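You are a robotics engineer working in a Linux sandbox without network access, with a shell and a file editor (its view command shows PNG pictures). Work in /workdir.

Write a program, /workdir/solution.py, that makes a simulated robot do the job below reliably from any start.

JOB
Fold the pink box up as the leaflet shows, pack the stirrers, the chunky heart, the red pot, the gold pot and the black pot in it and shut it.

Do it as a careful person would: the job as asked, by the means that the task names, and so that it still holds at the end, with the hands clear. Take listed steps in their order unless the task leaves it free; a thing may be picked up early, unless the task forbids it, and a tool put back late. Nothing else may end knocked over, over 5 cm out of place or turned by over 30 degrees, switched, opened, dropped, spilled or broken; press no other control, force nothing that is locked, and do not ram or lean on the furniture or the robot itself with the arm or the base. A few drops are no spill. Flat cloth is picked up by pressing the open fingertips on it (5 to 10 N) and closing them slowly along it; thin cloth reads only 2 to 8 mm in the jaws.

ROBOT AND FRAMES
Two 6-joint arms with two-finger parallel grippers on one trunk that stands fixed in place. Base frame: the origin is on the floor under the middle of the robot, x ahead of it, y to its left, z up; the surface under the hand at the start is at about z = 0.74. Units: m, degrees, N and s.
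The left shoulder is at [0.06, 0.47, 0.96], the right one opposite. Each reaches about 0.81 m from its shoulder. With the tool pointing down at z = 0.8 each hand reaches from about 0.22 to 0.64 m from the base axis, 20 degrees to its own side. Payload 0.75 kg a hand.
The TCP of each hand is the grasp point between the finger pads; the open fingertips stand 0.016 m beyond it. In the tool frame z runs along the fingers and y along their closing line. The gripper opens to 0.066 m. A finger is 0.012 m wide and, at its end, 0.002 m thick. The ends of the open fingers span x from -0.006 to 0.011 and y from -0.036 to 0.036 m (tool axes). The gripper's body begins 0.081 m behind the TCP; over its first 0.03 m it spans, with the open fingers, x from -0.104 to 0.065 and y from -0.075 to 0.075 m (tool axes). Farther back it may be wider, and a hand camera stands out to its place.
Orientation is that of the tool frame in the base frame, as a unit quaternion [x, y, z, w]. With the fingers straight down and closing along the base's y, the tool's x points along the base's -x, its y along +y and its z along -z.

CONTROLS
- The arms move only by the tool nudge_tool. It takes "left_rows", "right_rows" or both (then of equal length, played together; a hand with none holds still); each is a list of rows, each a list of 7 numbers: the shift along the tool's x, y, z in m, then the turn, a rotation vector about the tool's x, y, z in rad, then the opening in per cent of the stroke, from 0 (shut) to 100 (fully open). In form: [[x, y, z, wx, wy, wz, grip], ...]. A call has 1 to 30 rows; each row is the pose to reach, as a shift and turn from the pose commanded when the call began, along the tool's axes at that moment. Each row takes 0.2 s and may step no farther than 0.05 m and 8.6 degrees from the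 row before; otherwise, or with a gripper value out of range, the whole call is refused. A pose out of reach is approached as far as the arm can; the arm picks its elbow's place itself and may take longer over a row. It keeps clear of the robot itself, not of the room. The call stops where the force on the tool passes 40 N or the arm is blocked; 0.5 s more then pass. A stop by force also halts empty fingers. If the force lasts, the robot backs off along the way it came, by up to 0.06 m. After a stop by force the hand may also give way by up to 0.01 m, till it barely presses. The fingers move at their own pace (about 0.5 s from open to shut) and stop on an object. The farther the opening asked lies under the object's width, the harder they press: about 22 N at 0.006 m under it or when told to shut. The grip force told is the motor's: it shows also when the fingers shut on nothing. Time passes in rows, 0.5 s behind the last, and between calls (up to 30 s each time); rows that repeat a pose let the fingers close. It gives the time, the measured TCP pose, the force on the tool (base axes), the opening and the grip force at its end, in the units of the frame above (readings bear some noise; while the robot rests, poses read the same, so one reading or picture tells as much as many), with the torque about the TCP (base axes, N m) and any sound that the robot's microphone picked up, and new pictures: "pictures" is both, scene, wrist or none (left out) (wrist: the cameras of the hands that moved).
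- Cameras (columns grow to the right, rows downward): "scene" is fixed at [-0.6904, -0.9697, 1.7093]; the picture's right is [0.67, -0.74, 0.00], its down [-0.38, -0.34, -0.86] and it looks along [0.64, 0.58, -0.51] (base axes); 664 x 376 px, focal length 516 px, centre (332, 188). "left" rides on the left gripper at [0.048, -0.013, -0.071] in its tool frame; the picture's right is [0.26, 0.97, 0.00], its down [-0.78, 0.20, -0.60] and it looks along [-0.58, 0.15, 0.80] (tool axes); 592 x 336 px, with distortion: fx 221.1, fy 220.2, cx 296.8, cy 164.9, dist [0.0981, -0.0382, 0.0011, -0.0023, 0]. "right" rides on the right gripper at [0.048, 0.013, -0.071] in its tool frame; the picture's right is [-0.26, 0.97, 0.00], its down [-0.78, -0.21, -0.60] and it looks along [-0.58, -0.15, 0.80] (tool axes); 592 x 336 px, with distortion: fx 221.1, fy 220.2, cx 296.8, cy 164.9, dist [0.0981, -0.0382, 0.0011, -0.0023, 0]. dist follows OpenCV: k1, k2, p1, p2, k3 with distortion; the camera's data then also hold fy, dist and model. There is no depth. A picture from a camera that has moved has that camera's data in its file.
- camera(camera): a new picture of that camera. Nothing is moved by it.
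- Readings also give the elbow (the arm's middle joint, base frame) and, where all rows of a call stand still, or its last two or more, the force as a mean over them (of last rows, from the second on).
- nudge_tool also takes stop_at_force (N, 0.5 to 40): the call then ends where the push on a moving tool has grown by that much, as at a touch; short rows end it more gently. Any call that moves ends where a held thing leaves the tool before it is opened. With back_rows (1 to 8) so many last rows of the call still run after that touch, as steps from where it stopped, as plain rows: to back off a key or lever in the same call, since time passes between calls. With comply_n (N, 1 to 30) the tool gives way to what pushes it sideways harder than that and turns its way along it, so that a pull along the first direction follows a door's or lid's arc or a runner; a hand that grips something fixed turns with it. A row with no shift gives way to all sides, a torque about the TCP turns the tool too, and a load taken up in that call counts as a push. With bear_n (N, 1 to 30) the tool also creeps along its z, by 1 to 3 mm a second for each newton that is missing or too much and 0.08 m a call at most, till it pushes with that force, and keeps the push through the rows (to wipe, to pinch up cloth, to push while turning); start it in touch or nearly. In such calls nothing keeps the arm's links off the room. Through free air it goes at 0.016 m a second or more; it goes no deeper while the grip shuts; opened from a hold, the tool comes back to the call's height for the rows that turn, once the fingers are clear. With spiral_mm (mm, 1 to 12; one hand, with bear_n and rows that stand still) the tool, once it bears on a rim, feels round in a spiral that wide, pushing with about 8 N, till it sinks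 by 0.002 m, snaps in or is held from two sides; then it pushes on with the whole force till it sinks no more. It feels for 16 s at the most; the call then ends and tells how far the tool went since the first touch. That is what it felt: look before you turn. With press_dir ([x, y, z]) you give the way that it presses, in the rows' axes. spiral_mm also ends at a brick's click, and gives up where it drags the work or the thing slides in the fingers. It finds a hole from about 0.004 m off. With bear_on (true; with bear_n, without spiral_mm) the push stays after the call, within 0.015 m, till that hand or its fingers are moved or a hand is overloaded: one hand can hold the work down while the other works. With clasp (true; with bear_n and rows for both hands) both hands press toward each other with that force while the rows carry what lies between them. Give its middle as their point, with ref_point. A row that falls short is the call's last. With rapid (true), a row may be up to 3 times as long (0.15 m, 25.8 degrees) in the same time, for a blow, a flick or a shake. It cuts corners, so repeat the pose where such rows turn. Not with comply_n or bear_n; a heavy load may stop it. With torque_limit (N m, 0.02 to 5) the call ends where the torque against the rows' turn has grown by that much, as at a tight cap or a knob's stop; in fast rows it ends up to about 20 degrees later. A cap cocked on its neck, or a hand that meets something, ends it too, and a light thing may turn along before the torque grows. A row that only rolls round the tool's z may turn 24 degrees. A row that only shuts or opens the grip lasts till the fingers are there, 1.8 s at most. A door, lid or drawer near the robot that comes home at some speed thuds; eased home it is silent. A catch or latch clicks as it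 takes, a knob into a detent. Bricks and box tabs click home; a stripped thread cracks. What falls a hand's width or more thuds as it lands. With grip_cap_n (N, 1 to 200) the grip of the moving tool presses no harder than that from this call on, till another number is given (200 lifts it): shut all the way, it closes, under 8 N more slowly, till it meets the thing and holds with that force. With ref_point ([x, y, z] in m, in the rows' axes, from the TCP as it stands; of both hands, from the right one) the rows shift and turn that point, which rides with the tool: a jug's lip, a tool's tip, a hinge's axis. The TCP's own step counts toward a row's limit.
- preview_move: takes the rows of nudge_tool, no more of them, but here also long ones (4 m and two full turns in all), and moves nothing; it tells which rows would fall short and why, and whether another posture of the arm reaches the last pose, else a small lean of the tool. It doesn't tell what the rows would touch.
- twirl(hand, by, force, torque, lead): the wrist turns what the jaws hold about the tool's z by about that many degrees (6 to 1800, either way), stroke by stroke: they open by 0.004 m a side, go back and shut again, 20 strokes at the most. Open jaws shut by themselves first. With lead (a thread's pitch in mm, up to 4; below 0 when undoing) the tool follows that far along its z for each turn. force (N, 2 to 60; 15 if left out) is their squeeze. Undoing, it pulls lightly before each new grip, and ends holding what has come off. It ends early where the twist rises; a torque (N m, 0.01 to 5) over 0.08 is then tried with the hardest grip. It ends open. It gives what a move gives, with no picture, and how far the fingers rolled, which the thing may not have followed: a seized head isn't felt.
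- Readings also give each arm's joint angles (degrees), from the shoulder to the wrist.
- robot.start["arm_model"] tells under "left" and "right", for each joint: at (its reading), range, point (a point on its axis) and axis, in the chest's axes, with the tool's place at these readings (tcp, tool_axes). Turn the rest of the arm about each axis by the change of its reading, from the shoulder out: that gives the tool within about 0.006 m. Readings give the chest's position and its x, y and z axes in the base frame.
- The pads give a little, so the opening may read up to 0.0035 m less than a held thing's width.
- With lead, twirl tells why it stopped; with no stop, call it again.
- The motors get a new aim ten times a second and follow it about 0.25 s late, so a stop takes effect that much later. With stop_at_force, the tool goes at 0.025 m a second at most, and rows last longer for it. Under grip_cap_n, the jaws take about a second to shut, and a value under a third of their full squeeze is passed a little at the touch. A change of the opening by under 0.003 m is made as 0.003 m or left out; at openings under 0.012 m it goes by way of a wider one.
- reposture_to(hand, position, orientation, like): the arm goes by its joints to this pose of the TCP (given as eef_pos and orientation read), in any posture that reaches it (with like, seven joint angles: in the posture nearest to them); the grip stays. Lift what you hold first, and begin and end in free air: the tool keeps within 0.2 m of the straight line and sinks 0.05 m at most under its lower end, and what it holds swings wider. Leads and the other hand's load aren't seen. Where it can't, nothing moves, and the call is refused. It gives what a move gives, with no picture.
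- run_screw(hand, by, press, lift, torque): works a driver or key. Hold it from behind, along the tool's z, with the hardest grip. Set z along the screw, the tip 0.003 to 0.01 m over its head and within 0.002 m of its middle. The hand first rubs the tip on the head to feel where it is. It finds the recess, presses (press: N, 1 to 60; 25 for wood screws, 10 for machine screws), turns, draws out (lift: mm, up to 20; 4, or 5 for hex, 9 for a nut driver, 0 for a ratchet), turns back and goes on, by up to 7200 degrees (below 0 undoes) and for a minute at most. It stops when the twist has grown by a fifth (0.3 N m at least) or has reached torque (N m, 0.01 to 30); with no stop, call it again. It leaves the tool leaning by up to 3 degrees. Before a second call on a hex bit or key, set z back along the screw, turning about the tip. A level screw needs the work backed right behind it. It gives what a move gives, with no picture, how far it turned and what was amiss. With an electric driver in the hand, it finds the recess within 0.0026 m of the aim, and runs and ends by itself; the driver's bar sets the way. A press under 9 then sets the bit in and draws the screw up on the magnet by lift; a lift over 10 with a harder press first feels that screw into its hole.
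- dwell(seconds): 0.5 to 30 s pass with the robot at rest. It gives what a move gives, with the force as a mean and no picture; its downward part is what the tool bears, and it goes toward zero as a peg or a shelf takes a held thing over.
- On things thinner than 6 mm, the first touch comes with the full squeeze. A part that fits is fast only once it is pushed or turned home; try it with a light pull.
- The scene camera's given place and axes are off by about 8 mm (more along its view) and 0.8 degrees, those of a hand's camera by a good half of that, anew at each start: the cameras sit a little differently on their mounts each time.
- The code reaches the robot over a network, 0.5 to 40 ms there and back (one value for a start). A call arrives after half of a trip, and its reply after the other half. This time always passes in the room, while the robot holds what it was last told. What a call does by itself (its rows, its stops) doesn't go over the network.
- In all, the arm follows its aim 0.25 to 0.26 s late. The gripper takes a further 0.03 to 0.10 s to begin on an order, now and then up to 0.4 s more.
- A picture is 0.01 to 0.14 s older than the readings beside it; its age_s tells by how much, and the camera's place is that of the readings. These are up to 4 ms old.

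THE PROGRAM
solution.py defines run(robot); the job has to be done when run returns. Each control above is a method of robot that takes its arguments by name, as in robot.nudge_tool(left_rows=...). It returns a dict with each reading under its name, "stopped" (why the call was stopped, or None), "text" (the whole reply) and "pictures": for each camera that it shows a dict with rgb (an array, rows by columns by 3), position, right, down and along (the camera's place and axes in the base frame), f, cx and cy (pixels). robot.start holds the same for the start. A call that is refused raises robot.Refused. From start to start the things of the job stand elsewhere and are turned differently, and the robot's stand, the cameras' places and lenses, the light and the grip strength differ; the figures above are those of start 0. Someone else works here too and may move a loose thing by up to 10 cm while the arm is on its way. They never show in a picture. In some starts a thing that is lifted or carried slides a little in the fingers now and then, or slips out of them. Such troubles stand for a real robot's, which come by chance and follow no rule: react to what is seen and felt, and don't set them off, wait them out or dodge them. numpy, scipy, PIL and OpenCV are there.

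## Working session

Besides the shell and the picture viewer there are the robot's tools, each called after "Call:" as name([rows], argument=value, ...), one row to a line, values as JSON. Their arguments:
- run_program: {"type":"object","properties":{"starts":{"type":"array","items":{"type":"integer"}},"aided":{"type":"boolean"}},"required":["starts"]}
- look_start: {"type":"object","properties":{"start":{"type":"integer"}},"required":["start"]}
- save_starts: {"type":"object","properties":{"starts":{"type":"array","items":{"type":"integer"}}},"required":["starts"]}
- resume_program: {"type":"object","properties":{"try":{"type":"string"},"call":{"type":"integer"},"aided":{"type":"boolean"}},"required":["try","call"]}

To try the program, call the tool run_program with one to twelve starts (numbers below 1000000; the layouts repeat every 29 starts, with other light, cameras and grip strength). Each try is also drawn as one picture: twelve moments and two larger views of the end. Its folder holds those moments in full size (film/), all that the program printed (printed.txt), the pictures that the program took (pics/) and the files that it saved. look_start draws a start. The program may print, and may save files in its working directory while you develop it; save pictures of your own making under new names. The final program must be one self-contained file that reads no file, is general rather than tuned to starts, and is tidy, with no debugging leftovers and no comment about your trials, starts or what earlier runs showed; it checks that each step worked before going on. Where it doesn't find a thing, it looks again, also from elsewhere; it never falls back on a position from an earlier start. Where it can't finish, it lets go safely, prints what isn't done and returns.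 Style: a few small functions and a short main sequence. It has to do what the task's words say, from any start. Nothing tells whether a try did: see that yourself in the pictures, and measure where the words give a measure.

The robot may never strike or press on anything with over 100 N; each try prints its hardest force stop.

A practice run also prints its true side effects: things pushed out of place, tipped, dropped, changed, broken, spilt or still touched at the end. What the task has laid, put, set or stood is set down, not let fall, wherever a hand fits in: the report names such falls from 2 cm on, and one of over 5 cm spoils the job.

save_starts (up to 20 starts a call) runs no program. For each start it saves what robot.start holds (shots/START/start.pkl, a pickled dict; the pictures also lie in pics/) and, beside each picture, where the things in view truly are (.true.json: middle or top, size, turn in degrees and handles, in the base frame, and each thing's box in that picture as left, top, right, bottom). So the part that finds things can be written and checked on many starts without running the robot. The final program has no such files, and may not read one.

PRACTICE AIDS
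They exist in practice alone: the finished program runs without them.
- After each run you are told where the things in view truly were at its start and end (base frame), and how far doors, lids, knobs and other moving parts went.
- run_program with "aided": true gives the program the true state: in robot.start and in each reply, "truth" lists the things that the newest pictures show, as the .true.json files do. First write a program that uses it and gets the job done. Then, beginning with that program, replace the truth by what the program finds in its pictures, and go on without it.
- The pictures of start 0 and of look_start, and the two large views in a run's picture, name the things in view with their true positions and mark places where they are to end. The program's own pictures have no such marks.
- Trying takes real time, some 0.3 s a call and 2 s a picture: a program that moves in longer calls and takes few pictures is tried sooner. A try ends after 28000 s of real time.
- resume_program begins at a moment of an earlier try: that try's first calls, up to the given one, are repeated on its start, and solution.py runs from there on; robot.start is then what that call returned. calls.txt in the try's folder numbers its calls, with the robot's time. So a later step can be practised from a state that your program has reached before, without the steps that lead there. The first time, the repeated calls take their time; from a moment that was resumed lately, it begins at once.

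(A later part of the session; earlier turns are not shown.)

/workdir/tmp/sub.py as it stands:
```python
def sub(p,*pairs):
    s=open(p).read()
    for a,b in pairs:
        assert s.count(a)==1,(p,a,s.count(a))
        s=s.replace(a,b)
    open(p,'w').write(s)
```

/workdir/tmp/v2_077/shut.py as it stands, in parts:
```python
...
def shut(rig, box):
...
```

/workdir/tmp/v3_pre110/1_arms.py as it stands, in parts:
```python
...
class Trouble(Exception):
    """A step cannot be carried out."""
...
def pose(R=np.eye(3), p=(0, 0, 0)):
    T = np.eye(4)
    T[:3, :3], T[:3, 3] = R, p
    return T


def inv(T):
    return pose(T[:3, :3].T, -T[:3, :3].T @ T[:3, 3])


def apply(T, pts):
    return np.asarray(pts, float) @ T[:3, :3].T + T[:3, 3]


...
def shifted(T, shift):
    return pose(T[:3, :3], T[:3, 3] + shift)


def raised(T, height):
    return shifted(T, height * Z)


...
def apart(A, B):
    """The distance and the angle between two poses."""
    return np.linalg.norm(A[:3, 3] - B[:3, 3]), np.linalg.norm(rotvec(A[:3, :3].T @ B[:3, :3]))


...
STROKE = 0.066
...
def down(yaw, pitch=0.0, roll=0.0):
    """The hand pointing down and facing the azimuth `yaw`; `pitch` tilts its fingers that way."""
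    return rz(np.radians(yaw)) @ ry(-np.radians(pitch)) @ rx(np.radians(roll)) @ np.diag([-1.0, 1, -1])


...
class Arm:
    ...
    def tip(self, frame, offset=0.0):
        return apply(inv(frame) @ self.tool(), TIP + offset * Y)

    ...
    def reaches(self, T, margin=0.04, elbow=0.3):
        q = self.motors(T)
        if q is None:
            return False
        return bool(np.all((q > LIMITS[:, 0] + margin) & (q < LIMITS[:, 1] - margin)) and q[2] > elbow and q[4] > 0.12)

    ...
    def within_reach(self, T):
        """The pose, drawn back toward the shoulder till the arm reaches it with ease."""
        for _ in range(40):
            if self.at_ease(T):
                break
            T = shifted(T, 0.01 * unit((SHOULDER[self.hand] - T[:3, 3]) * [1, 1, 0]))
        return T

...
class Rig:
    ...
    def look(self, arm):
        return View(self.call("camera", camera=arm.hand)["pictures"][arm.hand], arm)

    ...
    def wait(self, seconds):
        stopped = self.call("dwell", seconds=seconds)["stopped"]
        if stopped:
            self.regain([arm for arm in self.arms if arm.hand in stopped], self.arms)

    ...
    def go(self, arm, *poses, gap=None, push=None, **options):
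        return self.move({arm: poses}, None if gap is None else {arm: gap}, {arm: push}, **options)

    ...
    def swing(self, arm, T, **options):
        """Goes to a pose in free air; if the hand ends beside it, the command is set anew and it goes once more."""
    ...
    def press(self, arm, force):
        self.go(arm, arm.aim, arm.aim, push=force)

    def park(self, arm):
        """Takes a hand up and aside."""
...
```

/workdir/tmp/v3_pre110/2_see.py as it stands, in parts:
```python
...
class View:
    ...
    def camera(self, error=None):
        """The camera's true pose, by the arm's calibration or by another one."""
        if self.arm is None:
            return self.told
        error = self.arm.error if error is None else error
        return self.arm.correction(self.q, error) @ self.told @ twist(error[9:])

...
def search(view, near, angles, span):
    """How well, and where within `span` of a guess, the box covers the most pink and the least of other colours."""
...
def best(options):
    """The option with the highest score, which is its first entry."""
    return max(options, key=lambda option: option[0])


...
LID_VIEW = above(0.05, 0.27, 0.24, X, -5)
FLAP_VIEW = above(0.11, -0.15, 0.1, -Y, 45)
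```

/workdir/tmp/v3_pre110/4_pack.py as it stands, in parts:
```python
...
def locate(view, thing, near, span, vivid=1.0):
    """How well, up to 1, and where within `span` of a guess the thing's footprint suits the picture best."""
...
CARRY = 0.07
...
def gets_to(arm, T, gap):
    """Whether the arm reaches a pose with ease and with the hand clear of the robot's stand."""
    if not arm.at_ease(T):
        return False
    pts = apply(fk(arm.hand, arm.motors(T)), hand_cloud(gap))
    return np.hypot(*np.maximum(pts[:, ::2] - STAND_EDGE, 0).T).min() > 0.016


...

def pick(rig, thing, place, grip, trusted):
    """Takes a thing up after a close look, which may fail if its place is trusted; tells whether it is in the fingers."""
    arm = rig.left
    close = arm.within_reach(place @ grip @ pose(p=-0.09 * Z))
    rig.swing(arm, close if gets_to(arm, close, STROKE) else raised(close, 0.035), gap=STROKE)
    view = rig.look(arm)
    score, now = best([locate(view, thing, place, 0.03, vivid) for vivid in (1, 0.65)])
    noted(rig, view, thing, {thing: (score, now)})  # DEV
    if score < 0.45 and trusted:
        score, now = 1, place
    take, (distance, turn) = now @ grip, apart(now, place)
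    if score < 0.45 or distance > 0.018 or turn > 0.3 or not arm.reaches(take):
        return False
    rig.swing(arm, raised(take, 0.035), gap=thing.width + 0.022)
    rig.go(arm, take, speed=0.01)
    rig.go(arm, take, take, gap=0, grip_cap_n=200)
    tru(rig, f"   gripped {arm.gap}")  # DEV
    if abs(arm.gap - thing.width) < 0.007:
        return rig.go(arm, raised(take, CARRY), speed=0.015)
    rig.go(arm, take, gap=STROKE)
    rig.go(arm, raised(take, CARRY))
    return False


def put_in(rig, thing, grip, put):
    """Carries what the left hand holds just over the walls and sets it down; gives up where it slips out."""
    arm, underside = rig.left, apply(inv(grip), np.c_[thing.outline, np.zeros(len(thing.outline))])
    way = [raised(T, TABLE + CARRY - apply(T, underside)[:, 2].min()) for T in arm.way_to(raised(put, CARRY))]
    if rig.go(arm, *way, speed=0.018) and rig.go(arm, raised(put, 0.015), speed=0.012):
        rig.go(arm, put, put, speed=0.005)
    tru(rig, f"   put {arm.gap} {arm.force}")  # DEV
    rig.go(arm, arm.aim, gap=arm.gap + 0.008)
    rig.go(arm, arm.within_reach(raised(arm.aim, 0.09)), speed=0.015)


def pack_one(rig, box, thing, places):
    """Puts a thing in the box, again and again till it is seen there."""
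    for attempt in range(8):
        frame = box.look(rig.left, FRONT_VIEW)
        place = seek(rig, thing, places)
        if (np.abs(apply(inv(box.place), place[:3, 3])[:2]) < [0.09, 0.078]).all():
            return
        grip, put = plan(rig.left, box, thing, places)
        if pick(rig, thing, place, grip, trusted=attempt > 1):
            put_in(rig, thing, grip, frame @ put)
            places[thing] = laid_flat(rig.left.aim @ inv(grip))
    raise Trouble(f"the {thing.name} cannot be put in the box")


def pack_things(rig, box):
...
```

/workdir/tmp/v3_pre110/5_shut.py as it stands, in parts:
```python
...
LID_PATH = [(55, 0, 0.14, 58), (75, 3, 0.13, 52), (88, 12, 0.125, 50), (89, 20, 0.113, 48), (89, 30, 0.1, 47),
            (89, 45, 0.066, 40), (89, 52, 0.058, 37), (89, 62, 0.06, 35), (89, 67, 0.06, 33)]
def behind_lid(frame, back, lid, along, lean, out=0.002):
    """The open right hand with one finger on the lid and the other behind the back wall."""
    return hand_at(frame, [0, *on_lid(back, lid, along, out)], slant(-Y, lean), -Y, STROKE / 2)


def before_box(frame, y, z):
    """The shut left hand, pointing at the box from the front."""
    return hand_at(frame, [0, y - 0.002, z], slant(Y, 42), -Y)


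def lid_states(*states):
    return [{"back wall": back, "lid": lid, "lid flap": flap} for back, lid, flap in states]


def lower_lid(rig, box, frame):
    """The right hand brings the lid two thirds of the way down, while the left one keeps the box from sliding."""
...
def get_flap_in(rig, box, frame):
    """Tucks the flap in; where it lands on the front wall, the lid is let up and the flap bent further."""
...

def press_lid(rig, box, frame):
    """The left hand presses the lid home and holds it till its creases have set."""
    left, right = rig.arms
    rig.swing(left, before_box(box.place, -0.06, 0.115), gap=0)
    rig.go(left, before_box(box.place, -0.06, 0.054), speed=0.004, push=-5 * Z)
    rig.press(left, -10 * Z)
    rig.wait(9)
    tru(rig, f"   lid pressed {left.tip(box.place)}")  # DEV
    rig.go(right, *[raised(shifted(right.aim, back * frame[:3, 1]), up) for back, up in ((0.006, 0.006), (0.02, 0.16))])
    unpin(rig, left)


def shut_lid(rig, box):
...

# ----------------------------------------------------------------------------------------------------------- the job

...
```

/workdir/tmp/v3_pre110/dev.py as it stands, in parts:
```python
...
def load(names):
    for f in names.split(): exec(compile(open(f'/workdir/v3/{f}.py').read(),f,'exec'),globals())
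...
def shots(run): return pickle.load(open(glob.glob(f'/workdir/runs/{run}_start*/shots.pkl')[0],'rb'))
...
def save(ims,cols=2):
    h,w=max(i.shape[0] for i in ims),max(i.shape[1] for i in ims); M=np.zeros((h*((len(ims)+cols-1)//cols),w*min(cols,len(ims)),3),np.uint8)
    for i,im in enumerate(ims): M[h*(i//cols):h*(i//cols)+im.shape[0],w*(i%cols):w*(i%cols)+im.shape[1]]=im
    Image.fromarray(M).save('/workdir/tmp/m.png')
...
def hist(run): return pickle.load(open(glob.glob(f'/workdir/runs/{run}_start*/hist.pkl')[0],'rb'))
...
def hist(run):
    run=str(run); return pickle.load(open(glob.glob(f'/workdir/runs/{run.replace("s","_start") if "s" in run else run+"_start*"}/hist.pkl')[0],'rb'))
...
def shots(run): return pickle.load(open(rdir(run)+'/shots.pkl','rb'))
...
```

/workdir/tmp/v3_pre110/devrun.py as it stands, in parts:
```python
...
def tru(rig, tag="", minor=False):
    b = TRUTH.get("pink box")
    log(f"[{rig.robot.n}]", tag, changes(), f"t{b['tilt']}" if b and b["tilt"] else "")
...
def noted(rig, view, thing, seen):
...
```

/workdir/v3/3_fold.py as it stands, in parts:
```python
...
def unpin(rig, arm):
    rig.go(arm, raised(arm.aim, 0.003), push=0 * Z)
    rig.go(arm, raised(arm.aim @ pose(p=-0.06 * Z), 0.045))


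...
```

View /workdir/tmp/m.png

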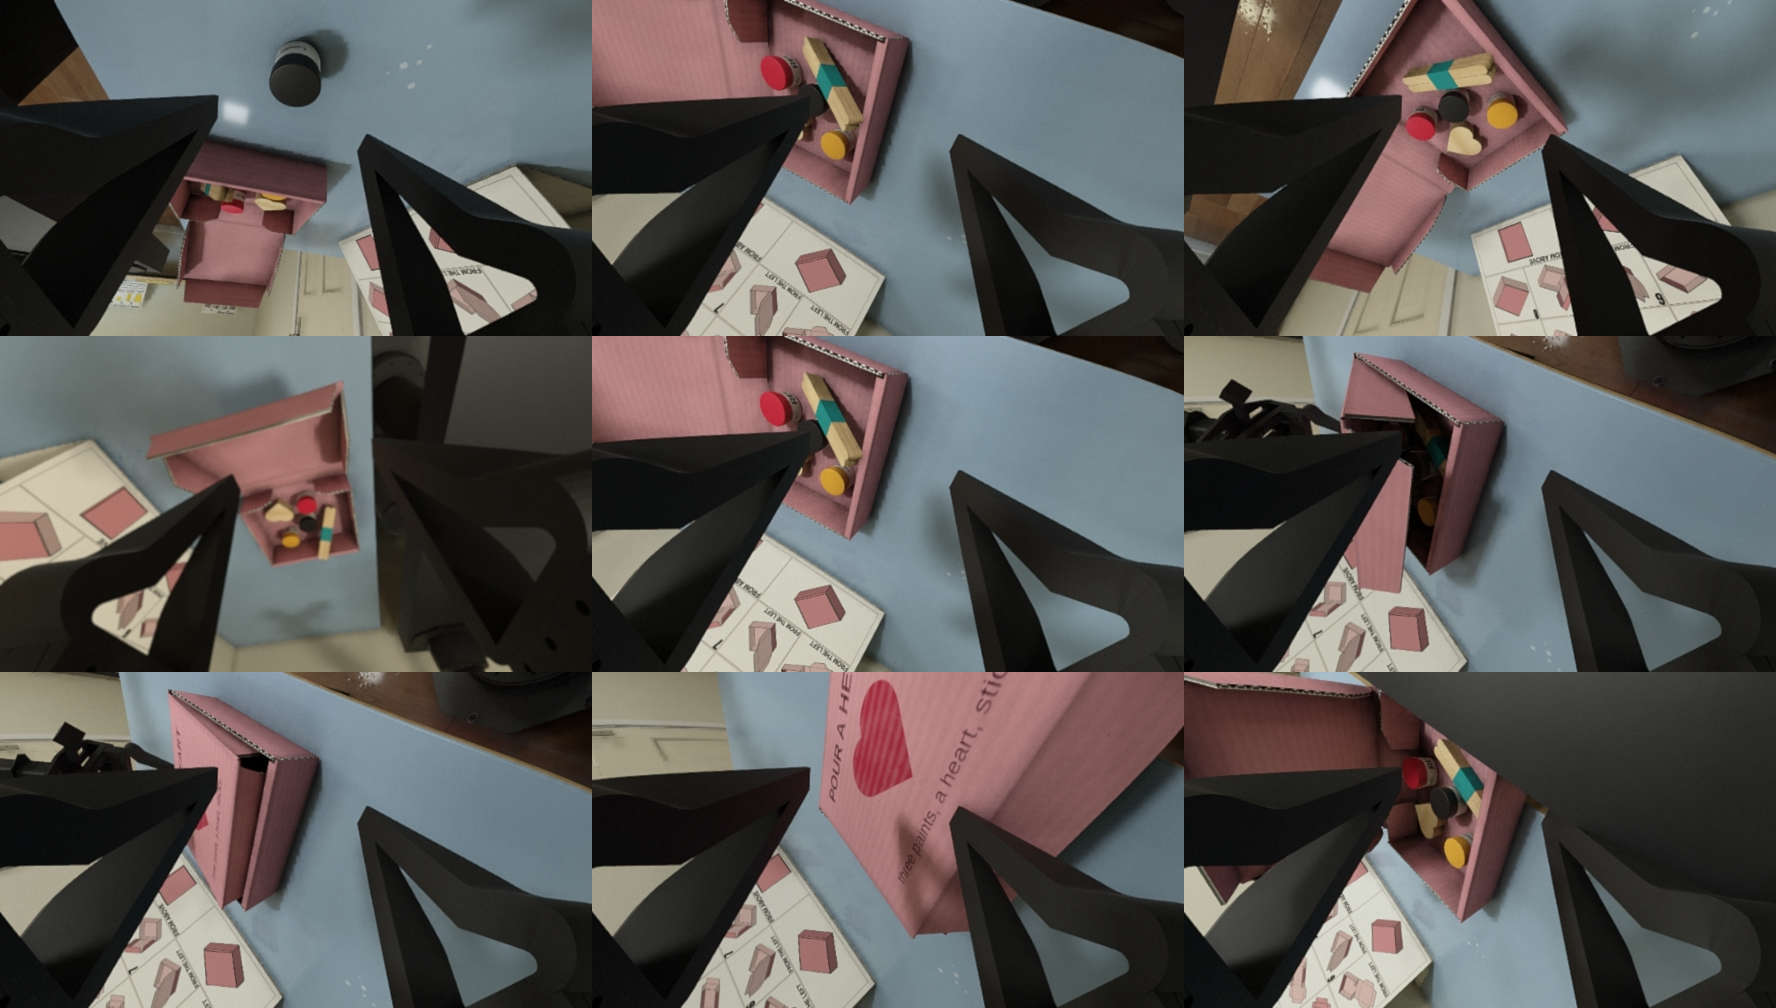

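```bash
cd /workdir && python3 - <<'EOF'
import pickle, numpy as np
from PIL import Image
np.set_printoptions(precision=1, suppress=True, linewidth=200)
H=pickle.load(open('runs/111_start47/hist.pkl','rb'))
last=None
for n,name,r in H:
    t={x['name']:x for x in r.get('truth') or []}
    s=t.get('stirrers')
    if 658<=n<=676 or (s and n>676 and (last is None or np.abs(np.subtract(s['centre'],last)).max()>0.002)):
        print(n,name,np.array(r.get('left_eef_pos',[0]))*1e3, r.get('left_finger_gap'), r.get('left_contact_force'), (np.array(s['centre'])*1e3, s['yaw'], s['tilt']) if s else None, r.get('stopped'), r.get('heard'))
    if s: last=s['centre']
S=pickle.load(open('runs/111_start47/shots.pkl','rb'))
m=Image.new('RGB',(592*3,336*2))
for k,i in enumerate([67,68,69,70,71,87]):
    m.paste(Image.fromarray(S[i]['pic']['rgb']),(592*(k%3),336*(k//3)))
m.save('tmp/m.png')
EOF
```

```text
658 nudge_tool [222.8 352.  939.9] 0.066 [4.6, -5.2, 2.1] (array([283., 280., 748.]), -72.0, 0) None None
659 camera [0.] None None (array([283., 280., 748.]), -72.0, 0) None None
660 nudge_tool [293.9 254.4 847.3] 0.066 [-6.2, 6.5, 1.6] (array([283., 280., 748.]), -72.0, 0) None None
661 camera [0.] None None (array([283., 280., 748.]), -72.0, 0) None None
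662 nudge_tool [285.9 281.4 799.5] 0.042 [0.4, -2.0, 3.5] (array([291., 225., 748.]), -72.0, 0) None None
663 nudge_tool [286.5 282.7 764.7] 0.042 [-2.0, 0.2, 3.5] (array([291., 225., 748.]), -72.0, 0) None None
664 nudge_tool [286.7 282.7 764.4] 0.019 [-1.1, 0.9, 3.7] (array([300., 226., 748.]), -73.0, 0) None None
665 nudge_tool [285.8 283.1 833.5] 0.0189 [-2.1, 0.6, -5.9] (array([299., 227., 818.]), -73.0, 0) None None
666 nudge_tool [315.   30.2 850.4] 0.0189 [-6.7, 10.7, 0.8] (array([281.,  69., 854.]), 123.0, 22) None None
667 nudge_tool [326.1 -54.3 832.6] 0.0189 [-8.0, 12.4, 1.6] (array([339.,  -9., 820.]), 74.0, 0) None None
668 nudge_tool [325.6 -56.2 784. ] 0.0189 [1.4, -3.5, 4.4] (array([336., -14., 791.]), 75.0, 22) None None
669 nudge_tool [324.4 -55.1 767.9] 0.0189 [-4.4, 7.8, 5.5] (array([335., -17., 784.]), 74.0, 32) None None
670 nudge_tool [323.1 -54.2 767.4] 0.0268 [-3.0, 4.8, -0.1] (array([335., -17., 782.]), 74.0, 34) None None
671 nudge_tool [324.1 -54.2 849.2] 0.0268 [-0.3, 1.6, -5.3] (array([334., -17., 782.]), 73.0, 34) None None
672 nudge_tool [298.2  83.1 904.1] 0.0658 [7.3, -8.5, -1.7] (array([334., -17., 782.]), 73.0, 34) None None
673 camera [0.] None None (array([334., -17., 782.]), 73.0, 34) None None
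674 nudge_tool [296.8  31.3 938. ] 0.0658 [-7.2, 12.1, -1.9] (array([334., -17., 782.]), 73.0, 34) None None
675 camera [0.] None None (array([334., -17., 782.]), 73.0, 34) None None
676 nudge_tool [372.4  22.7 940.7] 0.0658 [-11.4, 14.4, -3.5] (array([334., -17., 782.]), 73.0, 34) None None
731 nudge_tool [ 363.5 -107.2  833.5] 0.0334 [-10.1, 20.2, 0.5] (array([337., -35., 776.]), 67.0, 28) None None
790 nudge_tool [380.   36.4 798.1] 0.0 [-3.4, 3.4, 1.7] (array([341., -42., 751.]), 64.0, 0) None None
808 nudge_tool [377.3  50.6 896.7] 0.0 [9.4, -8.7, -5.0] (array([339.,   6., 763.]), 63.0, 11) None None
810 nudge_tool [278.8  95.2 859.3] 0.0659 [11.4, -7.6, -3.5] (array([241.,  71., 752.]), 64.0, 2) None None
815 nudge_tool [194.6 180.3 859.6] 0.0659 [5.5, -6.4, -3.4] (array([246.,  83., 751.]), 70.0, 0) None None
```

View /workdir/tmp/m.png

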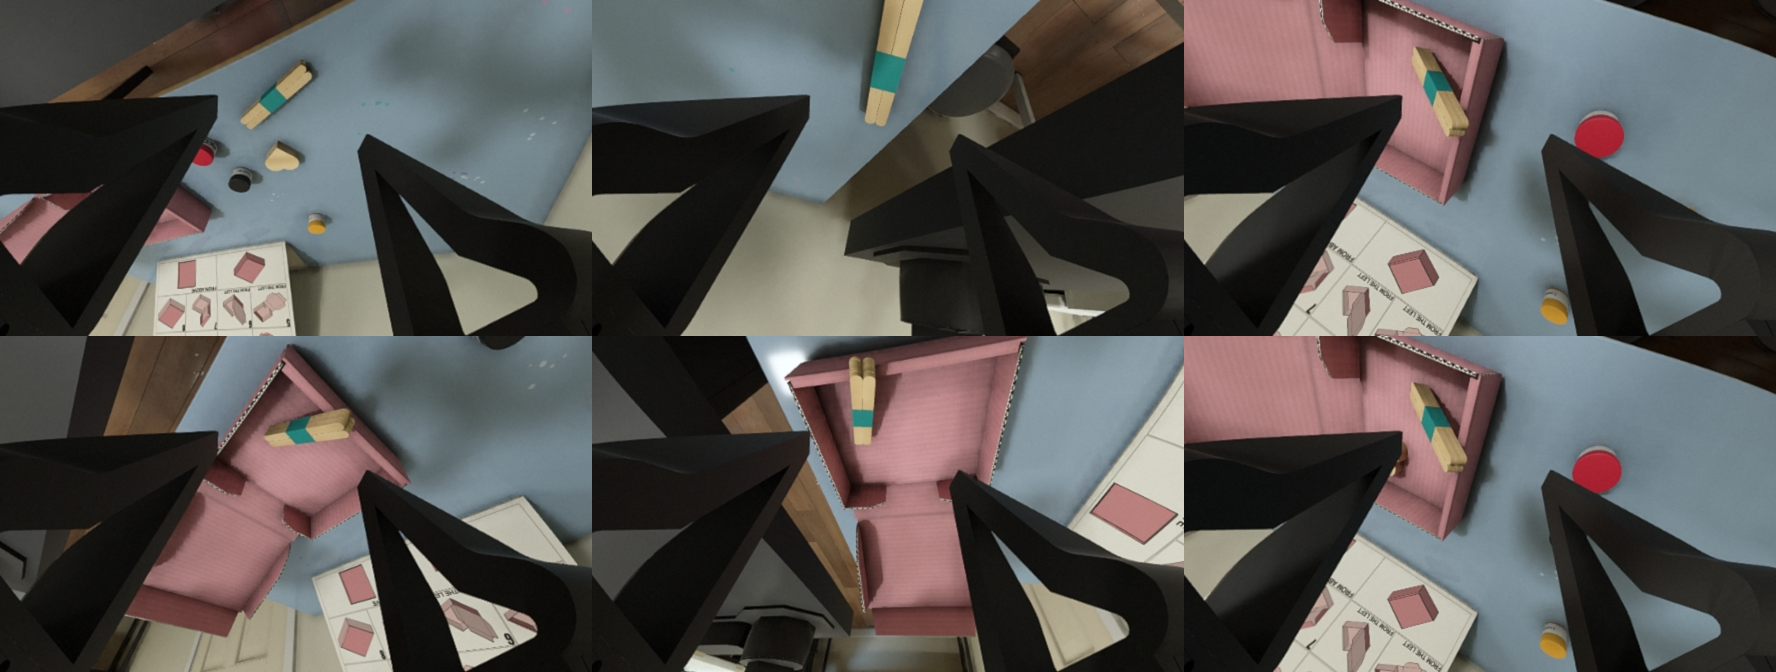

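```bash
cd /workdir
python3 - <<'EOF'
import pickle, numpy as np
np.set_printoptions(precision=1, suppress=True, linewidth=200)
H=pickle.load(open('runs/111_start47/hist.pkl','rb'))
for n,name,r in H:
    t={x['name'].replace('pink box ',''):x for x in r.get('truth') or []}
    if 802<=n<=812 and 'left_eef_pos' in r:
        b=t.get('pink box')
        print(n,name,np.array(r['left_eef_pos'])*1e3, r['left_finger_gap'], r['left_contact_force'], np.array(r['right_eef_pos'])*1e3, b and (np.array(b['centre'])*1e3, b['tilt']), [t[k]['now'] for k in ('back wall','lid','lid flap') if k in t])
EOF
cp solution.py tmp/dev_111.py; cat > solution.py <<'EOF'
def run(robot):
    for cam in ("scene","left"):
        r = robot.camera(camera=cam)
EOF
```

```text
802 nudge_tool [378.4  11.6 868.3] 0.0 [-8.0, 7.4, 1.3] [ 381.5 -125.6  800.7] (array([376., -61., 741.]), 0) [86.9, 85.1, 91.6]
803 nudge_tool [380.7   9.9 816.2] 0.0 [-7.1, 6.9, 15.7] [ 381.2 -125.2  800.3] (array([376., -61., 741.]), 0) [87.3, 89.4, 89.5]
804 nudge_tool [380.9   9.7 816. ] 0.0 [-6.4, 6.8, 19.9] [ 381.2 -125.1  800.2] (array([376., -61., 741.]), 0) [87.3, 89.5, 89.5]
805 dwell [381.2   9.6 815.5] 0.0 [-3.8, 4.2, 19.2] [ 380.9 -125.   799.6] (array([376., -61., 741.]), 0) [87.3, 89.4, 89.5]
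806 nudge_tool [381.2   9.5 815.5] 0.0 [-3.6, 5.0, 18.1] [ 378.2 -144.   958.1] (array([376., -61., 741.]), 0) [89.5, 89.5]
807 nudge_tool [380.7  10.  815.8] 0.0 [0.9, -0.8, -0.4] [ 378.3 -144.2  958.5] (array([376., -61., 741.]), 0) [89.3, 89.6]
808 nudge_tool [377.3  50.6 896.7] 0.0 [9.4, -8.7, -5.0] [ 378.4 -144.   958.9] (array([372., -16., 757.]), 11) [63.3, 60.3]
809 nudge_tool [377.2  51.1 896.9] 0.0 [6.8, -7.9, -4.9] [ 307.9 -291.   999.9] (array([372., -15., 757.]), 11) [63.2, 60.3]
810 nudge_tool [278.8  95.2 859.3] 0.0659 [11.4, -7.6, -3.5] [ 307.4 -292.   999.6] (array([275.,  50., 743.]), 2) [80.9, 60.3]
811 reposture_to [279.7  95.7 859. ] 0.0659 [0.5, 1.2, -1.4] [ 307.3 -292.1  999.6] (array([276.,  51., 742.]), 1) [80.4, 60.3]
812 nudge_tool [279.8  97.6 858.4] 0.0654 [6.2, -3.4, -1.3] [ 307.  -292.2  999.4] (array([276.,  51., 742.]), 1) [79.9, 60.3]
```

Call:
resume_program(try="111_start47", call=808, aided=true)

```text
start 47: the program ran to its end; ended at 1612 s after 2 calls; force stops 0; side effects: kit box lid is still touched; picture: runs/112_start47/film.png
truly, at the start (base frame, m): pink box middle [0.412, -0.142, 0.741], turned -169.0 degrees; pink box inside top [0.412, -0.144, 0.743], turned -169.0 degrees; chunky heart middle [0.376, 0.243, 0.749], turned -104.0 degrees; red pot middle [0.318, 0.14, 0.755], turned -164.0 degrees; gold pot middle [0.58, 0.227, 0.755], turned 98.0 degrees; black pot middle [0.396, 0.155, 0.755], turned -22.0 degrees; pink box front wall middle [0.391, -0.032, 0.741], turned to -0.0 degrees (shut 90.0, open 0.0); pink box right front ear middle [0.271, -0.054, 0.741], turned to -0.0 degrees (shut 90.0, open 0.0); pink box right side middle [0.292, -0.165, 0.741], turned to 0.0 degrees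 (shut 90.0, open 0.0); pink box wall top middle [0.386, -0.003, 0.741], turned to -0.0 degrees (shut 90.0, open 0.0); pink box inner wall middle [0.381, 0.024, 0.741], turned to -0.0 degrees (shut 90.0, open 0.0); pink box back wall middle [0.432, -0.253, 0.741], turned to -0.0 degrees (shut 90.0, open 0.0); pink box right back ear middle [0.312, -0.274, 0.741], turned to 0.0 degrees (shut 90.0, open 0.0); pink box left front ear middle [0.511, -0.009, 0.741], turned to -0.0 degrees (shut 90.0, open 0.0); pink box left side middle [0.532, -0.12, 0.741], turned to 0.0 degrees (shut 90.0, open 0.0); pink box left back ear middle [0.552, -0.23, 0.741], turned to 0.0 degrees (shut 90.0, open 0.0)
truly, at the end (base frame, m): pink box middle [0.372, -0.016, 0.757], turned -179.0 degrees; stirrers middle [0.338, 0.006, 0.763], turned 63.0 degrees; gold pot middle [0.412, 0.026, 0.767], turned 37.0 degrees; pink box lid flap middle [0.371, 0.069, 0.875], turned to 60.3 degrees (shut 90.0, open 0.0); pink box lid middle [0.372, -0.023, 0.856], turned to 63.2 degrees (shut 90.0, open 0.0); pink box wall top middle [0.371, 0.076, 0.792], turned to 90.8 degrees (shut 90.0, open 0.0); pink box right lid wing middle [0.281, -0.013, 0.839], turned to 93.9 degrees (shut 90.0, open 0.0); pink box front wall middle [0.371, 0.074, 0.767], turned to 89.4 degrees (shut 90.0, open 0.0); pink box right side middle [0.275, -0.012, 0.783], turned to 89.5 degrees (shut 90.0, open 0.0); pink box back wall middle [0.373, -0.099, 0.799], turned to 83.0 degrees (shut 90.0, open 0.0); box leaflet middle [0.742, -0.103, 0.873], turned -93.0 degrees
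truly, parts that move: pink box front wall turns from 90 (shut) to 0 (open) degrees: -0 at the start, -2.3 to 90.7 on the way, 89.4 at the end; pink box right front ear turns from 90 (shut) to 0 (open) degrees: -0 at the start, -1 to 147.9 on the way, 89.6 at the end; pink box right side turns from 90 (shut) to 0 (open) degrees: 0 at the start, 0 to 132.3 on the way, 89.5 at the end; pink box wall top turns from 90 (shut) to 0 (open) degrees: -0 at the start, -0.5 to 94 on the way, 90.8 at the end; pink box inner wall turns from 90 (shut) to 0 (open) degrees: -0 at the start, -1.1 to 109.1 on the way, 88.4 at the end; pink box back wall turns from 90 (shut) to 0 (open) degrees: -0 at the start, -1 to 90.5 on the way, 83 at the end; pink box right back ear turns from 90 (shut) to 0 (open) degrees: 0 at the start, -1 to 148.3 on the way, 89.4 at the end; pink box left front ear turns from 90 (shut) to 0 (open) degrees: -0 at the start, -17.7 to 147.1 on the way, 89.6 at the end
```

```bash
cd /workdir && python3 - <<'EOF'
from PIL import Image
import glob
fs = sorted(glob.glob('runs/112_start47/pics/*.png'))[-2:]
m=Image.new('RGB',(664+592,376))
for i,f in enumerate(fs): m.paste(Image.open(f),(664*i,0))
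m.save('tmp/m.png')
EOF
```

```text
(no output)
```

View /workdir/tmp/m.png

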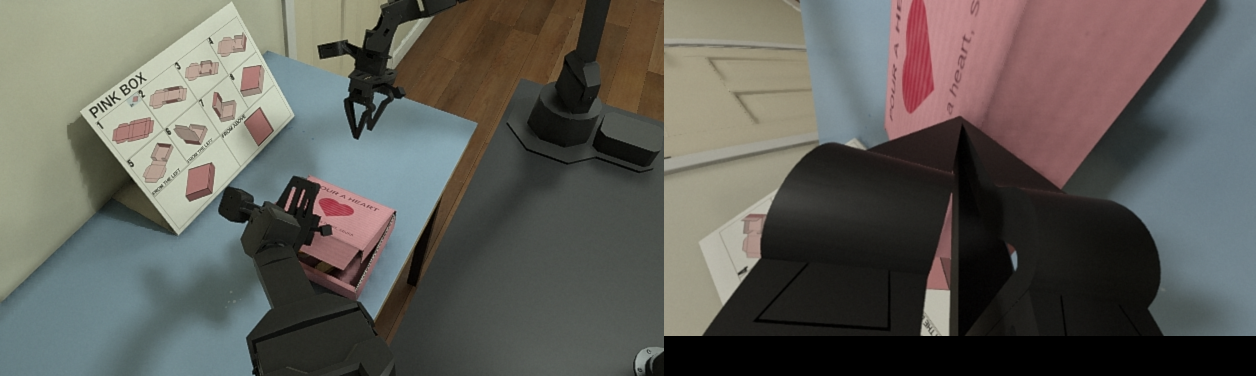

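```bash
cd /workdir && sed -n 1,70p v3/dev.py | head -40; python3 - <<'EOF'
import pickle, glob, re, numpy as np
np.set_printoptions(precision=0, suppress=True, linewidth=200)
ext={}
for d in sorted(glob.glob('runs/111_start*')+glob.glob('runs/09[79]_start*')):
    if d.endswith('111_start47'): continue
    log=open(d+'/log.txt').read()
    b=int(re.search(r'SNAP shut_lid (\d+)',log).group(1))
    T={}
    for n,name,r in pickle.load(open(d+'/hist.pkl','rb')):
        if n<=b: T.update({x['name']:x for x in r.get('truth') or []})
    B=T['pink box']; a=np.radians(B['yaw']); R=np.array([[np.cos(a),np.sin(a)],[-np.sin(a),np.cos(a)]])
    for k,r in (('stirrers',0),('chunky heart',27),('red pot',17.3),('gold pot',17.3),('black pot',17.3)):
        c=R@(np.array(T[k]['centre'][:2])-B['centre'][:2])*1e3
        t=np.radians(T[k]['yaw'])-a
        h=np.array([abs(np.cos(t))*56.5+abs(np.sin(t))*10, abs(np.sin(t))*56.5+abs(np.cos(t))*10]) if not r else np.array([r,r])
        ext.setdefault(k,[]).append(np.r_[c-h,c+h])
for k,v in ext.items():
    v=np.array(v); print(k,'min x,y',v[:,:2].min(0),np.median(v[:,:2],0),'max x,y',v[:,2:].max(0),np.median(v[:,2:],0))
print([ [l for l in open(f).read().split('\n') if '#' in l][-1].split('] ')[-1] for f in sorted(glob.glob('runs/111*/log.txt')+glob.glob('runs/099*/log.txt'))])
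EOF
```

```text
import json,glob,sys,os,time,pickle
from PIL import Image
def load(names):
    for f in names.split(): exec(compile(open(f'/workdir/v3/{f}.py').read(),f,'exec'),globals())
load('1_arms 2_see 3_fold 4_pack 5_shut')
np.set_printoptions(precision=4,suppress=True,linewidth=200)
log=print
def shots(run): return pickle.load(open(glob.glob(f'/workdir/runs/{run}_start*/shots.pkl')[0],'rb'))
def angles_of(s): return {k:v['now'] for k,v in s['truth'].items() if 'now' in v}
log=print; tru=note=noted=lambda *a,**k:None
class FakeArm:
    def __init__(s,shot):
        tool,s.gap=shot['tools'][shot['hand']=='right']; s.mount=inv(tool)@shot['cam']; s.error=np.zeros(15); s.q=None; s.balance=shot.get("balance",np.ones(3))
def view_of(s):
    v=View(s['pic'],None if s['hand']=='scene' else FakeArm(s)); v.camera=lambda: s['cam']; return v
def draw(v,T,angles,fit=None,k=1.5):
    Ts=frames(angles); o,p,al,ac=visible_edges(Ts,T[:3,3],1/v.pic['f']); P=placed(Ts[o],p); ok=v.shows(T,P)
    im=cv2.resize(v.pic['rgb'],None,fx=k,fy=k,interpolation=cv2.INTER_CUBIC)
    for a in v.pixels(T,P[ok]): cv2.circle(im,tuple(((a+.5)*k-.5).round().astype(int)),1,(0,0,255),-1)
    if fit:
        for a,c in zip(fit.match.found,fit.close): cv2.circle(im,tuple(((a+.5)*k-.5).round().astype(int)),1,(0,255,0) if c else (255,255,0),-1)
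    return im[::-1,::-1] if v.arm else im
def save(ims,cols=2):
    h,w=max(i.shape[0] for i in ims),max(i.shape[1] for i in ims); M=np.zeros((h*((len(ims)+cols-1)//cols),w*min(cols,len(ims)),3),np.uint8)
    for i,im in enumerate(ims): M[h*(i//cols):h*(i//cols)+im.shape[0],w*(i%cols):w*(i%cols)+im.shape[1]]=im
    Image.fromarray(M).save('/workdir/tmp/m.png')
def truth(s):
    allt={}
    for c in ['scene','left','right']:
        for t in json.load(open(f'/workdir/shots/{s}/pics/000_{c}.true.json'))['things']: allt[t['name']]=t
    return allt
def truebox(s):
    t=truth(s); b=t['pink box']
    a=np.array(t['pink box right side']['centre'])-np.array(t['pink box left side']['centre']) if 'pink box left side' in t and 'pink box right side' in t else None
    return flat(*b['centre'][:2],np.arctan2(a[1],a[0]) if a is not None else np.radians(b['yaw']))
def start(s): return pickle.load(open(f'/workdir/shots/{s}/start.pkl','rb'))
def planar(T): return np.array([T[0, 3], T[1, 3], np.arctan2(T[1, 0], T[0, 0]) % (2 * np.pi)])
def err(A,B): return ((planar(A)-planar(B))*[1e3,1e3,57.3]).round().astype(int)
def balls(hand,T,gap=0.0):
    b=[(0.004,s*(gap/2+0.002+0.2*d),0.016-d,0.005+0.22*d) for s in(-1,1) for d in np.arange(0,0.09,0.015)]
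stirrers min x,y [ 27. -67.] [ 29. -63.] max x,y [81. 59.] [76. 51.]
chunky heart min x,y [-88.  -2.] [-80.   7.] max x,y [-11.  68.] [-26.  61.]
red pot min x,y [-6. 28.] [-3. 32.] max x,y [36. 69.] [31. 66.]
gold pot min x,y [-60. -65.] [-58. -59.] max x,y [-21. -20.] [-24. -25.]
black pot min x,y [-15. -24.] [-13. -21.] max x,y [24. 17.] [21. 13.]
['BW:88/88 LF:92/85 L:92/95', 'BW:89/88 LF:85/84 L:94/95', 'BW:89/88 LF:92/85 L:91/95', 'LBE:83/90 BW:88/88 LF:92/85 L:92/95', 'BW:88/88 LF:85/84 L:95/95', 'BW:90/88 LF:85/85 L:96/95', 'BW:89/88 LF:92/85 L:91/95', 'BW:89/88 LF:92/85 L:91/95', 'LBE:83/90 BW:90/88 LF:85/85 L:92/95', 'BW:90/88 LF:85/85 L:94/95', 'BW:89/88 LF:92/84 L:91/95', 'LBE:84/90 BW:87/88 LF:92/85 L:93/95', 'BW:100/87 LF:92/60 L:80/80', 'LBE:83/90 BW:87/88 LF:92/85 L:93/95', 'BW:89/88 LF:92/85 L:91/95', 'LBE:83/90 BW:84/88 LF:92/85 L:96/95', 'BW:87/88 LF:92/85 L:93/95', 'LBE:83/90 BW:88/88 LF:92/84 L:91/95', 'BW:87/88 LF:92/85 L:93/95', 'LBE:84/90 BW:88/88 LF:85/85 L:96/95']
```

```bash
cd /workdir && python3 - <<'EOF'
import sys; sys.path.insert(0,'tmp')
from sub import sub
s=open('v3/4_pack.py').read()
a=s.index('def pick(rig'); b=s.index('def put_in(')
s=s[:a]+'''def look_again(rig, thing, place, trusted):
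    """A thing's exact place, or None if it has been moved. A trusted place holds where the thing is not made out."""
    view = rig.look(rig.left)
    score, now = best([locate(view, thing, place, 0.03, vivid) for vivid in (1, 0.65)])
    noted(rig, view, thing, {thing: (score, now)})  # DEV
    if score < 0.45:
        return place if trusted else None
    distance, turn = apart(now, place)
    return now if distance < 0.018 and turn < 0.3 else None


def pick(rig, thing, place, grip, trusted):
    """Takes a thing up after a close look and another from just above it; tells whether it is in the fingers."""
    arm = rig.left
    close = arm.within_reach(place @ grip @ pose(p=-0.09 * Z))
    rig.swing(arm, close if gets_to(arm, close, STROKE) else raised(close, 0.035), gap=STROKE)
    place = look_again(rig, thing, place, trusted)
    if place is None or not arm.reaches(place @ grip):
        return False
    take = place @ grip
    rig.swing(arm, raised(take, 0.035), gap=thing.width + 0.022)
    if look_again(rig, thing, place, trusted) is not None:
        rig.go(arm, take, speed=0.01)
        rig.go(arm, take, take, gap=0, grip_cap_n=200)
        tru(rig, f"   gripped {arm.gap}")  # DEV
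        if abs(arm.gap - thing.width) < 0.007:
            return rig.go(arm, raised(take, CARRY), speed=0.015)
        rig.go(arm, take, gap=thing.width + 0.022)
    rig.go(arm, raised(take, CARRY))
    return False


'''+s[b:]
open('v3/4_pack.py','w').write(s)
sub('v3/4_pack.py',
('''def pack_one(rig, box, thing, places):
    """Puts a thing in the box, again and again till it is seen there."""
''','''def is_packed(box, thing, place, slack):
    """Whether all of a thing lies inside the walls and out of the way of the lid's flap and wings."""
    rim = apply(inv(box.place) @ place, thing.cloud)[:, :2]
    log("   rim", rim.min(0), rim.max(0)) if np.abs(rim).max() < 0.13 else 0  # DEV
    return bool(np.all((rim + slack > [-0.09, -0.071]) & (rim - slack < [0.09, 0.086])))


def pack_one(rig, box, thing, places):
    """Puts a thing in the box, again and again till it is seen to lie well there."""
'''),
('''        if (np.abs(apply(inv(box.place), place[:3, 3])[:2]) < [0.09, 0.078]).all():
''','''        if is_packed(box, thing, place, 0.002 * attempt):
'''))
s=open('v3/5_shut.py').read()
a=s.index('def press_lid('); b=s.index('# ----------------------------------------------------------------------------------------------------------- the job')
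s=s[:a]+'''def press_lid(rig, box):
    """The left hand presses the lid and holds it till its creases have set; tells whether it has gone all the way down."""
    arm = rig.left
    rig.swing(arm, before_box(box.place, -0.06, 0.115), gap=0)
    rig.go(arm, before_box(box.place, -0.06, 0.054), speed=0.004, push=-5 * Z)
    rig.press(arm, -10 * Z)
    rig.wait(9)
    tru(rig, f"   lid pressed {arm.tip(box.place)}")  # DEV
    return arm.tip(box.place)[2] < 0.0555


def clear_way(rig, box, frame):
    """The right hand lets a blocked lid up slowly, and whatever lies in its way is packed anew."""
    unpin(rig, rig.left)
    rig.go(rig.right, *[behind_lid(frame, *step) for step in LID_PATH[:0:-1]], speed=0.005)
    rig.park(rig.right)
    tru(rig, "   let up")  # DEV
    box.angles.update(*lid_states((50, 53, 60)))
    pack_things(rig, box)


def stays_shut(rig, box, frame):
    """Takes both hands off the lid and tells whether it is still down."""
    right = rig.right
    rig.go(right, *[raised(shifted(right.aim, back * frame[:3, 1]), up) for back, up in ((0.006, 0.006), (0.02, 0.16))])
    unpin(rig, rig.left)
    rig.park(right)
    box.look(rig.left, FLAP_VIEW, *lid_states((88, 94, 85), (88, 83, 92), (88, 70, 65), (88, 55, 60), (52, 53, 60)))
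    rig.park(rig.left)
    return min(box.angles["back wall"], 90) + box.angles["lid"] > 176


def shut_lid(rig, box):
    for _ in range(3):
        states = (box.angles["back wall"], box.angles.get("lid", 0)), (55, 35), (55, 55)
        guesses = [{"back wall": back + more, "lid": lid} for more in (-7, 0, 7) for back, lid in states]
        frame = box.look(rig.right, LID_VIEW, *guesses)
        was_open = box.angles["back wall"] + box.angles["lid"] < 160
        if was_open:
            lower_lid(rig, box, frame)
            get_flap_in(rig, box, frame)
        home = press_lid(rig, box)
        if was_open and not home:
            clear_way(rig, box, frame)
        elif stays_shut(rig, box, frame) and home:
            return
    raise Trouble("the lid does not stay shut")


'''+s[b:]
open('v3/5_shut.py','w').write(s)
EOF
cat > v3/e_end.py <<'EOF'
_pick, _picks = pick, [0]
def pick(rig, thing, place, grip, trusted):
    _picks[0] += 1
    if _picks[0] == 1:
        shift = 0.045 * END_SIGN * np.sign((grip[:3, 2] * X).sum())
        grip = shifted(grip, shift * X)
        log("END GRIP", shift)
    return _pick(rig, thing, place, grip, trusted)
END_SIGN = 1
EOF
EXP=e_end ./b3.sh - 111s47 pack_things
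python3 - <<'EOF'
import pickle, glob, re, numpy as np
np.set_printoptions(precision=1, suppress=True, linewidth=200)
for d in sorted(glob.glob('runs/111_start*')):
    H=pickle.load(open(d+'/hist.pkl','rb'))
    log=open(d+'/log.txt').read().split('\n')
    for i,(n,name,r) in enumerate(H):
        if r.get('stopped') and 'limit' in r['stopped']:
            print('==',d,n,r['stopped'][:90])
            for m,nm,x in H[i-3:i+1]:
                if 'right_eef_pos' in x: print('  ',m,nm,np.array(x['right_eef_pos'])*1e3,np.array(x['right_contact_force']),round(x['right_finger_gap']*1e3,1),x['right_gripper_force'])
            k=next(j for j,l in enumerate(log) if l.startswith(f'STOP {n} '))
            print('\n'.join('     '+l[:100] for l in log[k-1:k]+log[k+1:k+2]))
EOF
```

```text
== runs/111_start176 104 stopped in row 2 (right hand): the force on the tool passed its limit at 40 N (the reading
   101 nudge_tool [ 299.9 -187.9  768.7] [-13.9  -9.5  22.7] 54.3 5.8
   102 nudge_tool [ 304.6 -187.   769. ] [-9.2 -5.5 22.1] 51.7 6.2
   103 dwell [ 305.2 -186.3  768.8] [-7.3 -3.8 21.9] 51.7 6.1
   104 nudge_tool [ 303.8 -186.   772.2] [-0.6 -0.5 -1.7] 57.8 0.0
     [103]    stroke 44 6.1 RS=50 
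     [110] #7r 0.86 [ 401 -192  179] [-7  1  0] RS:25/25
== runs/111_start48 458 stopped in row 2 (right hand): the force on the tool passed its limit at 42 N (the reading
   455 nudge_tool [ 282.4 -305.7  767.4] [4.5 0.  3.4] 62.0 0.1
   456 nudge_tool [ 281.  -306.7  757.6] [-0.1 -3.4 19.2] 61.6 0.0
   457 nudge_tool [ 281.1 -306.9  757.5] [-0.3 -5.7 37.1] 61.6 0.1
   458 nudge_tool [ 282.7 -306.2  757.8] [-0.7  1.3  1.5] 61.6 0.0
     [453] #42r 0.87 [404 -82 180] [ 7 15  0] RLW:-1/0
     [460]    seat floor 2.2 gap 61.6/51.8 0.0  t35
== runs/111_start48 462 stopped in row 6 (right hand): the force on the tool passed its limit at 40 N (the reading
   459 reposture_to [ 282.7 -306.2  757.8] [0.4 1.1 1.6] 61.6 0.0
   460 reposture_to [ 282.7 -306.2  757.8] [-2.2 -0.7  0.7] 61.6 0.0
   461 nudge_tool [ 284.2 -305.6  758.2] [ 1.8  0.3 -2.3] 40.5 1.3
   462 nudge_tool [ 289.3 -304.5  763.3] [3.  1.3 3.4] 31.0 0.0
     [460]    seat floor 2.2 gap 61.6/51.8 0.0  t35
     [464]    stroke 12 0.0  t34
== runs/111_start65 488 stopped in row 2 (right hand): the force on the tool passed its limit at 40 N (the reading
   485 nudge_tool [ 313.8 -299.3  767.3] [-16.7  -6.   23.9] 44.3 6.3
   486 nudge_tool [ 317.6 -299.2  767.6] [-16.9  -7.8  26.5] 43.5 3.9
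   487 dwell [ 318.  -299.   767.6] [-13.5  -5.3  26. ] 43.2 4.1
   488 nudge_tool [ 318.6 -298.   768.3] [-0.8 -0.7  2.6] 45.6 0.0
     [487]    stroke 44 4.1 RLW=62 t35
     [494] #45r 0.87 [408 -75 182] [-4 17  1] RLW:35/34== SNAP pack_things 649
```

Call:
resume_program(try="111_start47", call=649, aided=true)

```text
start 47: the program ran to its end; ended at 1613 s after 160 calls; force stops 0; side effects: none; picture: runs/113_start47/film.png
truly, at the start (base frame, m): pink box middle [0.412, -0.142, 0.741], turned -169.0 degrees; pink box inside top [0.412, -0.144, 0.743], turned -169.0 degrees; chunky heart middle [0.376, 0.243, 0.749], turned -104.0 degrees; red pot middle [0.318, 0.14, 0.755], turned -164.0 degrees; gold pot middle [0.58, 0.227, 0.755], turned 98.0 degrees; black pot middle [0.396, 0.155, 0.755], turned -22.0 degrees; pink box front wall middle [0.391, -0.032, 0.741], turned to -0.0 degrees (shut 90.0, open 0.0); pink box right front ear middle [0.271, -0.054, 0.741], turned to -0.0 degrees (shut 90.0, open 0.0); pink box right side middle [0.292, -0.165, 0.741], turned to 0.0 degrees (shut 90.0, open 0.0); pink box wall top middle [0.386, -0.003, 0.741], turned to -0.0 degrees (shut 90.0, open 0.0); pink box inner wall middle [0.381, 0.024, 0.741], turned to -0.0 degrees (shut 90.0, open 0.0); pink box back wall middle [0.432, -0.253, 0.741], turned to -0.0 degrees (shut 90.0, open 0.0); pink box right back ear middle [0.312, -0.274, 0.741], turned to 0.0 degrees (shut 90.0, open 0.0); pink box left front ear middle [0.511, -0.009, 0.741], turned to -0.0 degrees (shut 90.0, open 0.0); pink box left side middle [0.532, -0.12, 0.741], turned to 0.0 degrees (shut 90.0, open 0.0); pink box left back ear middle [0.552, -0.23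, 0.741], turned to 0.0 degrees (shut 90.0, open 0.0)
truly, at the end (base frame, m): pink box back wall middle [0.377, -0.149, 0.767], turned to 87.7 degrees (shut 90.0, open 0.0); pink box lid middle [0.376, -0.068, 0.789], turned to 94.6 degrees (shut 90.0, open 0.0); pink box wall top middle [0.375, 0.022, 0.793], turned to 90.3 degrees (shut 90.0, open 0.0); pink box right lid wing middle [0.285, -0.067, 0.769], turned to 93.9 degrees (shut 90.0, open 0.0); pink box right side middle [0.279, -0.062, 0.767], turned to 89.6 degrees (shut 90.0, open 0.0); pink box front wall middle [0.375, 0.026, 0.767], turned to 89.4 degrees (shut 90.0, open 0.0); pink box inner wall middle [0.375, 0.018, 0.767], turned to 89.0 degrees (shut 90.0, open 0.0); pink box left side middle [0.473, -0.06, 0.767], turned to 89.7 degrees (shut 90.0, open 0.0)
truly, parts that move: pink box front wall turns from 90 (shut) to 0 (open) degrees: -0 at the start, -2.3 to 90.7 on the way, 89.4 at the end; pink box right front ear turns from 90 (shut) to 0 (open) degrees: -0 at the start, -1 to 147.9 on the way, 89.6 at the end; pink box right side turns from 90 (shut) to 0 (open) degrees: 0 at the start, 0 to 132.3 on the way, 89.6 at the end; pink box wall top turns from 90 (shut) to 0 (open) degrees: -0 at the start, -0.5 to 94 on the way, 90.3 at the end; pink box inner wall turns from 90 (shut) to 0 (open) degrees: -0 at the start, -1.1 to 109.1 on the way, 89 at the end; pink box back wall turns from 90 (shut) to 0 (open) degrees: -0 at the start, -1 to 90.5 on the way, 87.7 at the end; pink box right back ear turns from 90 (shut) to 0 (open) degrees: 0 at the start, -1 to 148.3 on the way, 89.5 at the end; pink box left front ear turns from 90 (shut) to 0 (open) degrees: -0 at the start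, -17.7 to 147.1 on the way, 89.6 at the end
ended
```

```bash
cd /workdir && cut -c1-130 runs/113_start47/log.txt | grep -v "l 0\.[78]"
```

```text
== SNAP pack_things 651
[653] #0 stir 0.28 [219 -11] (([ -64, -291]), 0)
[655] #1 stir 0.23 [715  89] (([ 432, -191]), 0)
[657] #2 stir 0.71 [286 278] (([ 3, -2]), 0)
[661] #4 stir 0.80 [287 278] (([ 4, -2]), 0)
END GRIP 0.045
[663] #5 stir 0.42 [288 275] (([ 5, -5]), 0)
[667] #7 stir 0.81 [287 280] (([4, 0]), 0)
[669] #8 stir 0.71 [287 276] (([ 4, -4]), 0)
[671] #9 stir 0.18 [288 239] (([-3, 14]), 0)
[676] #11 stir 0.75 [295 222] (([ 4, -3]), 0)
[678] #12 stir 0.71 [294 219] (([ 3, -6]), 0)
[680] #13 stir 0.71 [294 219] (([ 3, -6]), 0)
[682]    gripped 0.0189  
[687]    put 0.0189 [-4.3  8.   5.2]  
[693] #15 stir 0.76 [318 -69] (([-2, -8]), 0)
   rim [ 0.0282 -0.0563] [0.0823 0.0573]
[697] #17 chun 0.90 [380 241] (([ 4, -2]), 0)
[699] #18 chun 0.95 [381 237] (([ 5, -6]), 0)
[701] #19 chun 0.77 [380 237] (([ 4, -6]), 0)
[703]    gripped 0.0467  
[707]    put 0.0467 [-4.8  6.2  4.3]  
[713] #21 chun 0.88 [ 416 -110] (([-1, -8]), 0)
   rim [-0.0727  0.0129] [-0.0195  0.064 ]
[717] #23 red  0.90 [319 136] (([ 1, -4]), 0)
[719] #24 red  0.93 [319 135] (([ 1, -5]), 0)
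[721] #25 red  0.96 [320 136] (([ 2, -4]), 0)
[723]    gripped 0.0335  
[727]    put 0.0335 [-9.3 19.2  5.4]  
[733] #27 red  0.91 [ 358 -122] (([-1, -8]), 0)
   rim [-0.0028  0.0345] [0.0318 0.0691]
[737] #29 gold 0.87 [585 220] (([ 5, -7]), 0)
[739] #30 gold 0.93 [585 217] (([  5, -10]), 0)
[741] #31 gold 0.95 [583 218] (([ 3, -9]), 0)
[743]    gripped 0.0334  
[747]    put 0.0334 [-0.2  2.6  4.7]  
[753] #33 gold 0.83 [416 -31] (([ 1, -8]), 0)
   rim [-0.0599 -0.0559] [-0.0253 -0.0213]
[757] #35 blac 0.77 [397 151] (([ 1, -4]), 0)
[759] #36 blac 0.87 [399 149] (([ 3, -6]), 0)
[761] #37 blac 0.89 [398 150] (([ 2, -5]), 0)
[763]    gripped 0.0338  
[767]    put 0.0337 [-2.9  6.1  6.3]  
[773] #39 blac 0.87 [368 -70] (([ 0, -8]), 0)
   rim [-0.0126 -0.0166] [0.022 0.018]
== SNAP shut_lid 774
[776] #40r 0.81 [372 -71 180] [-3 -7 -1] BW:35/35 L:-1/-1
[792]    flap pushed [ 0.0003 -0.0802  0.0948] LF=83 
[793]    lid down [-0.0037 -0.0726  0.0603] BW=87 L=82 LF=103 
flap tip -0.07459191821313912 0.03577411110458459
[801]    lid pressed [ 0.0018 -0.0654  0.0474] L=94 LF=86 
== SNAP end 809
real 176 cpu 33
```

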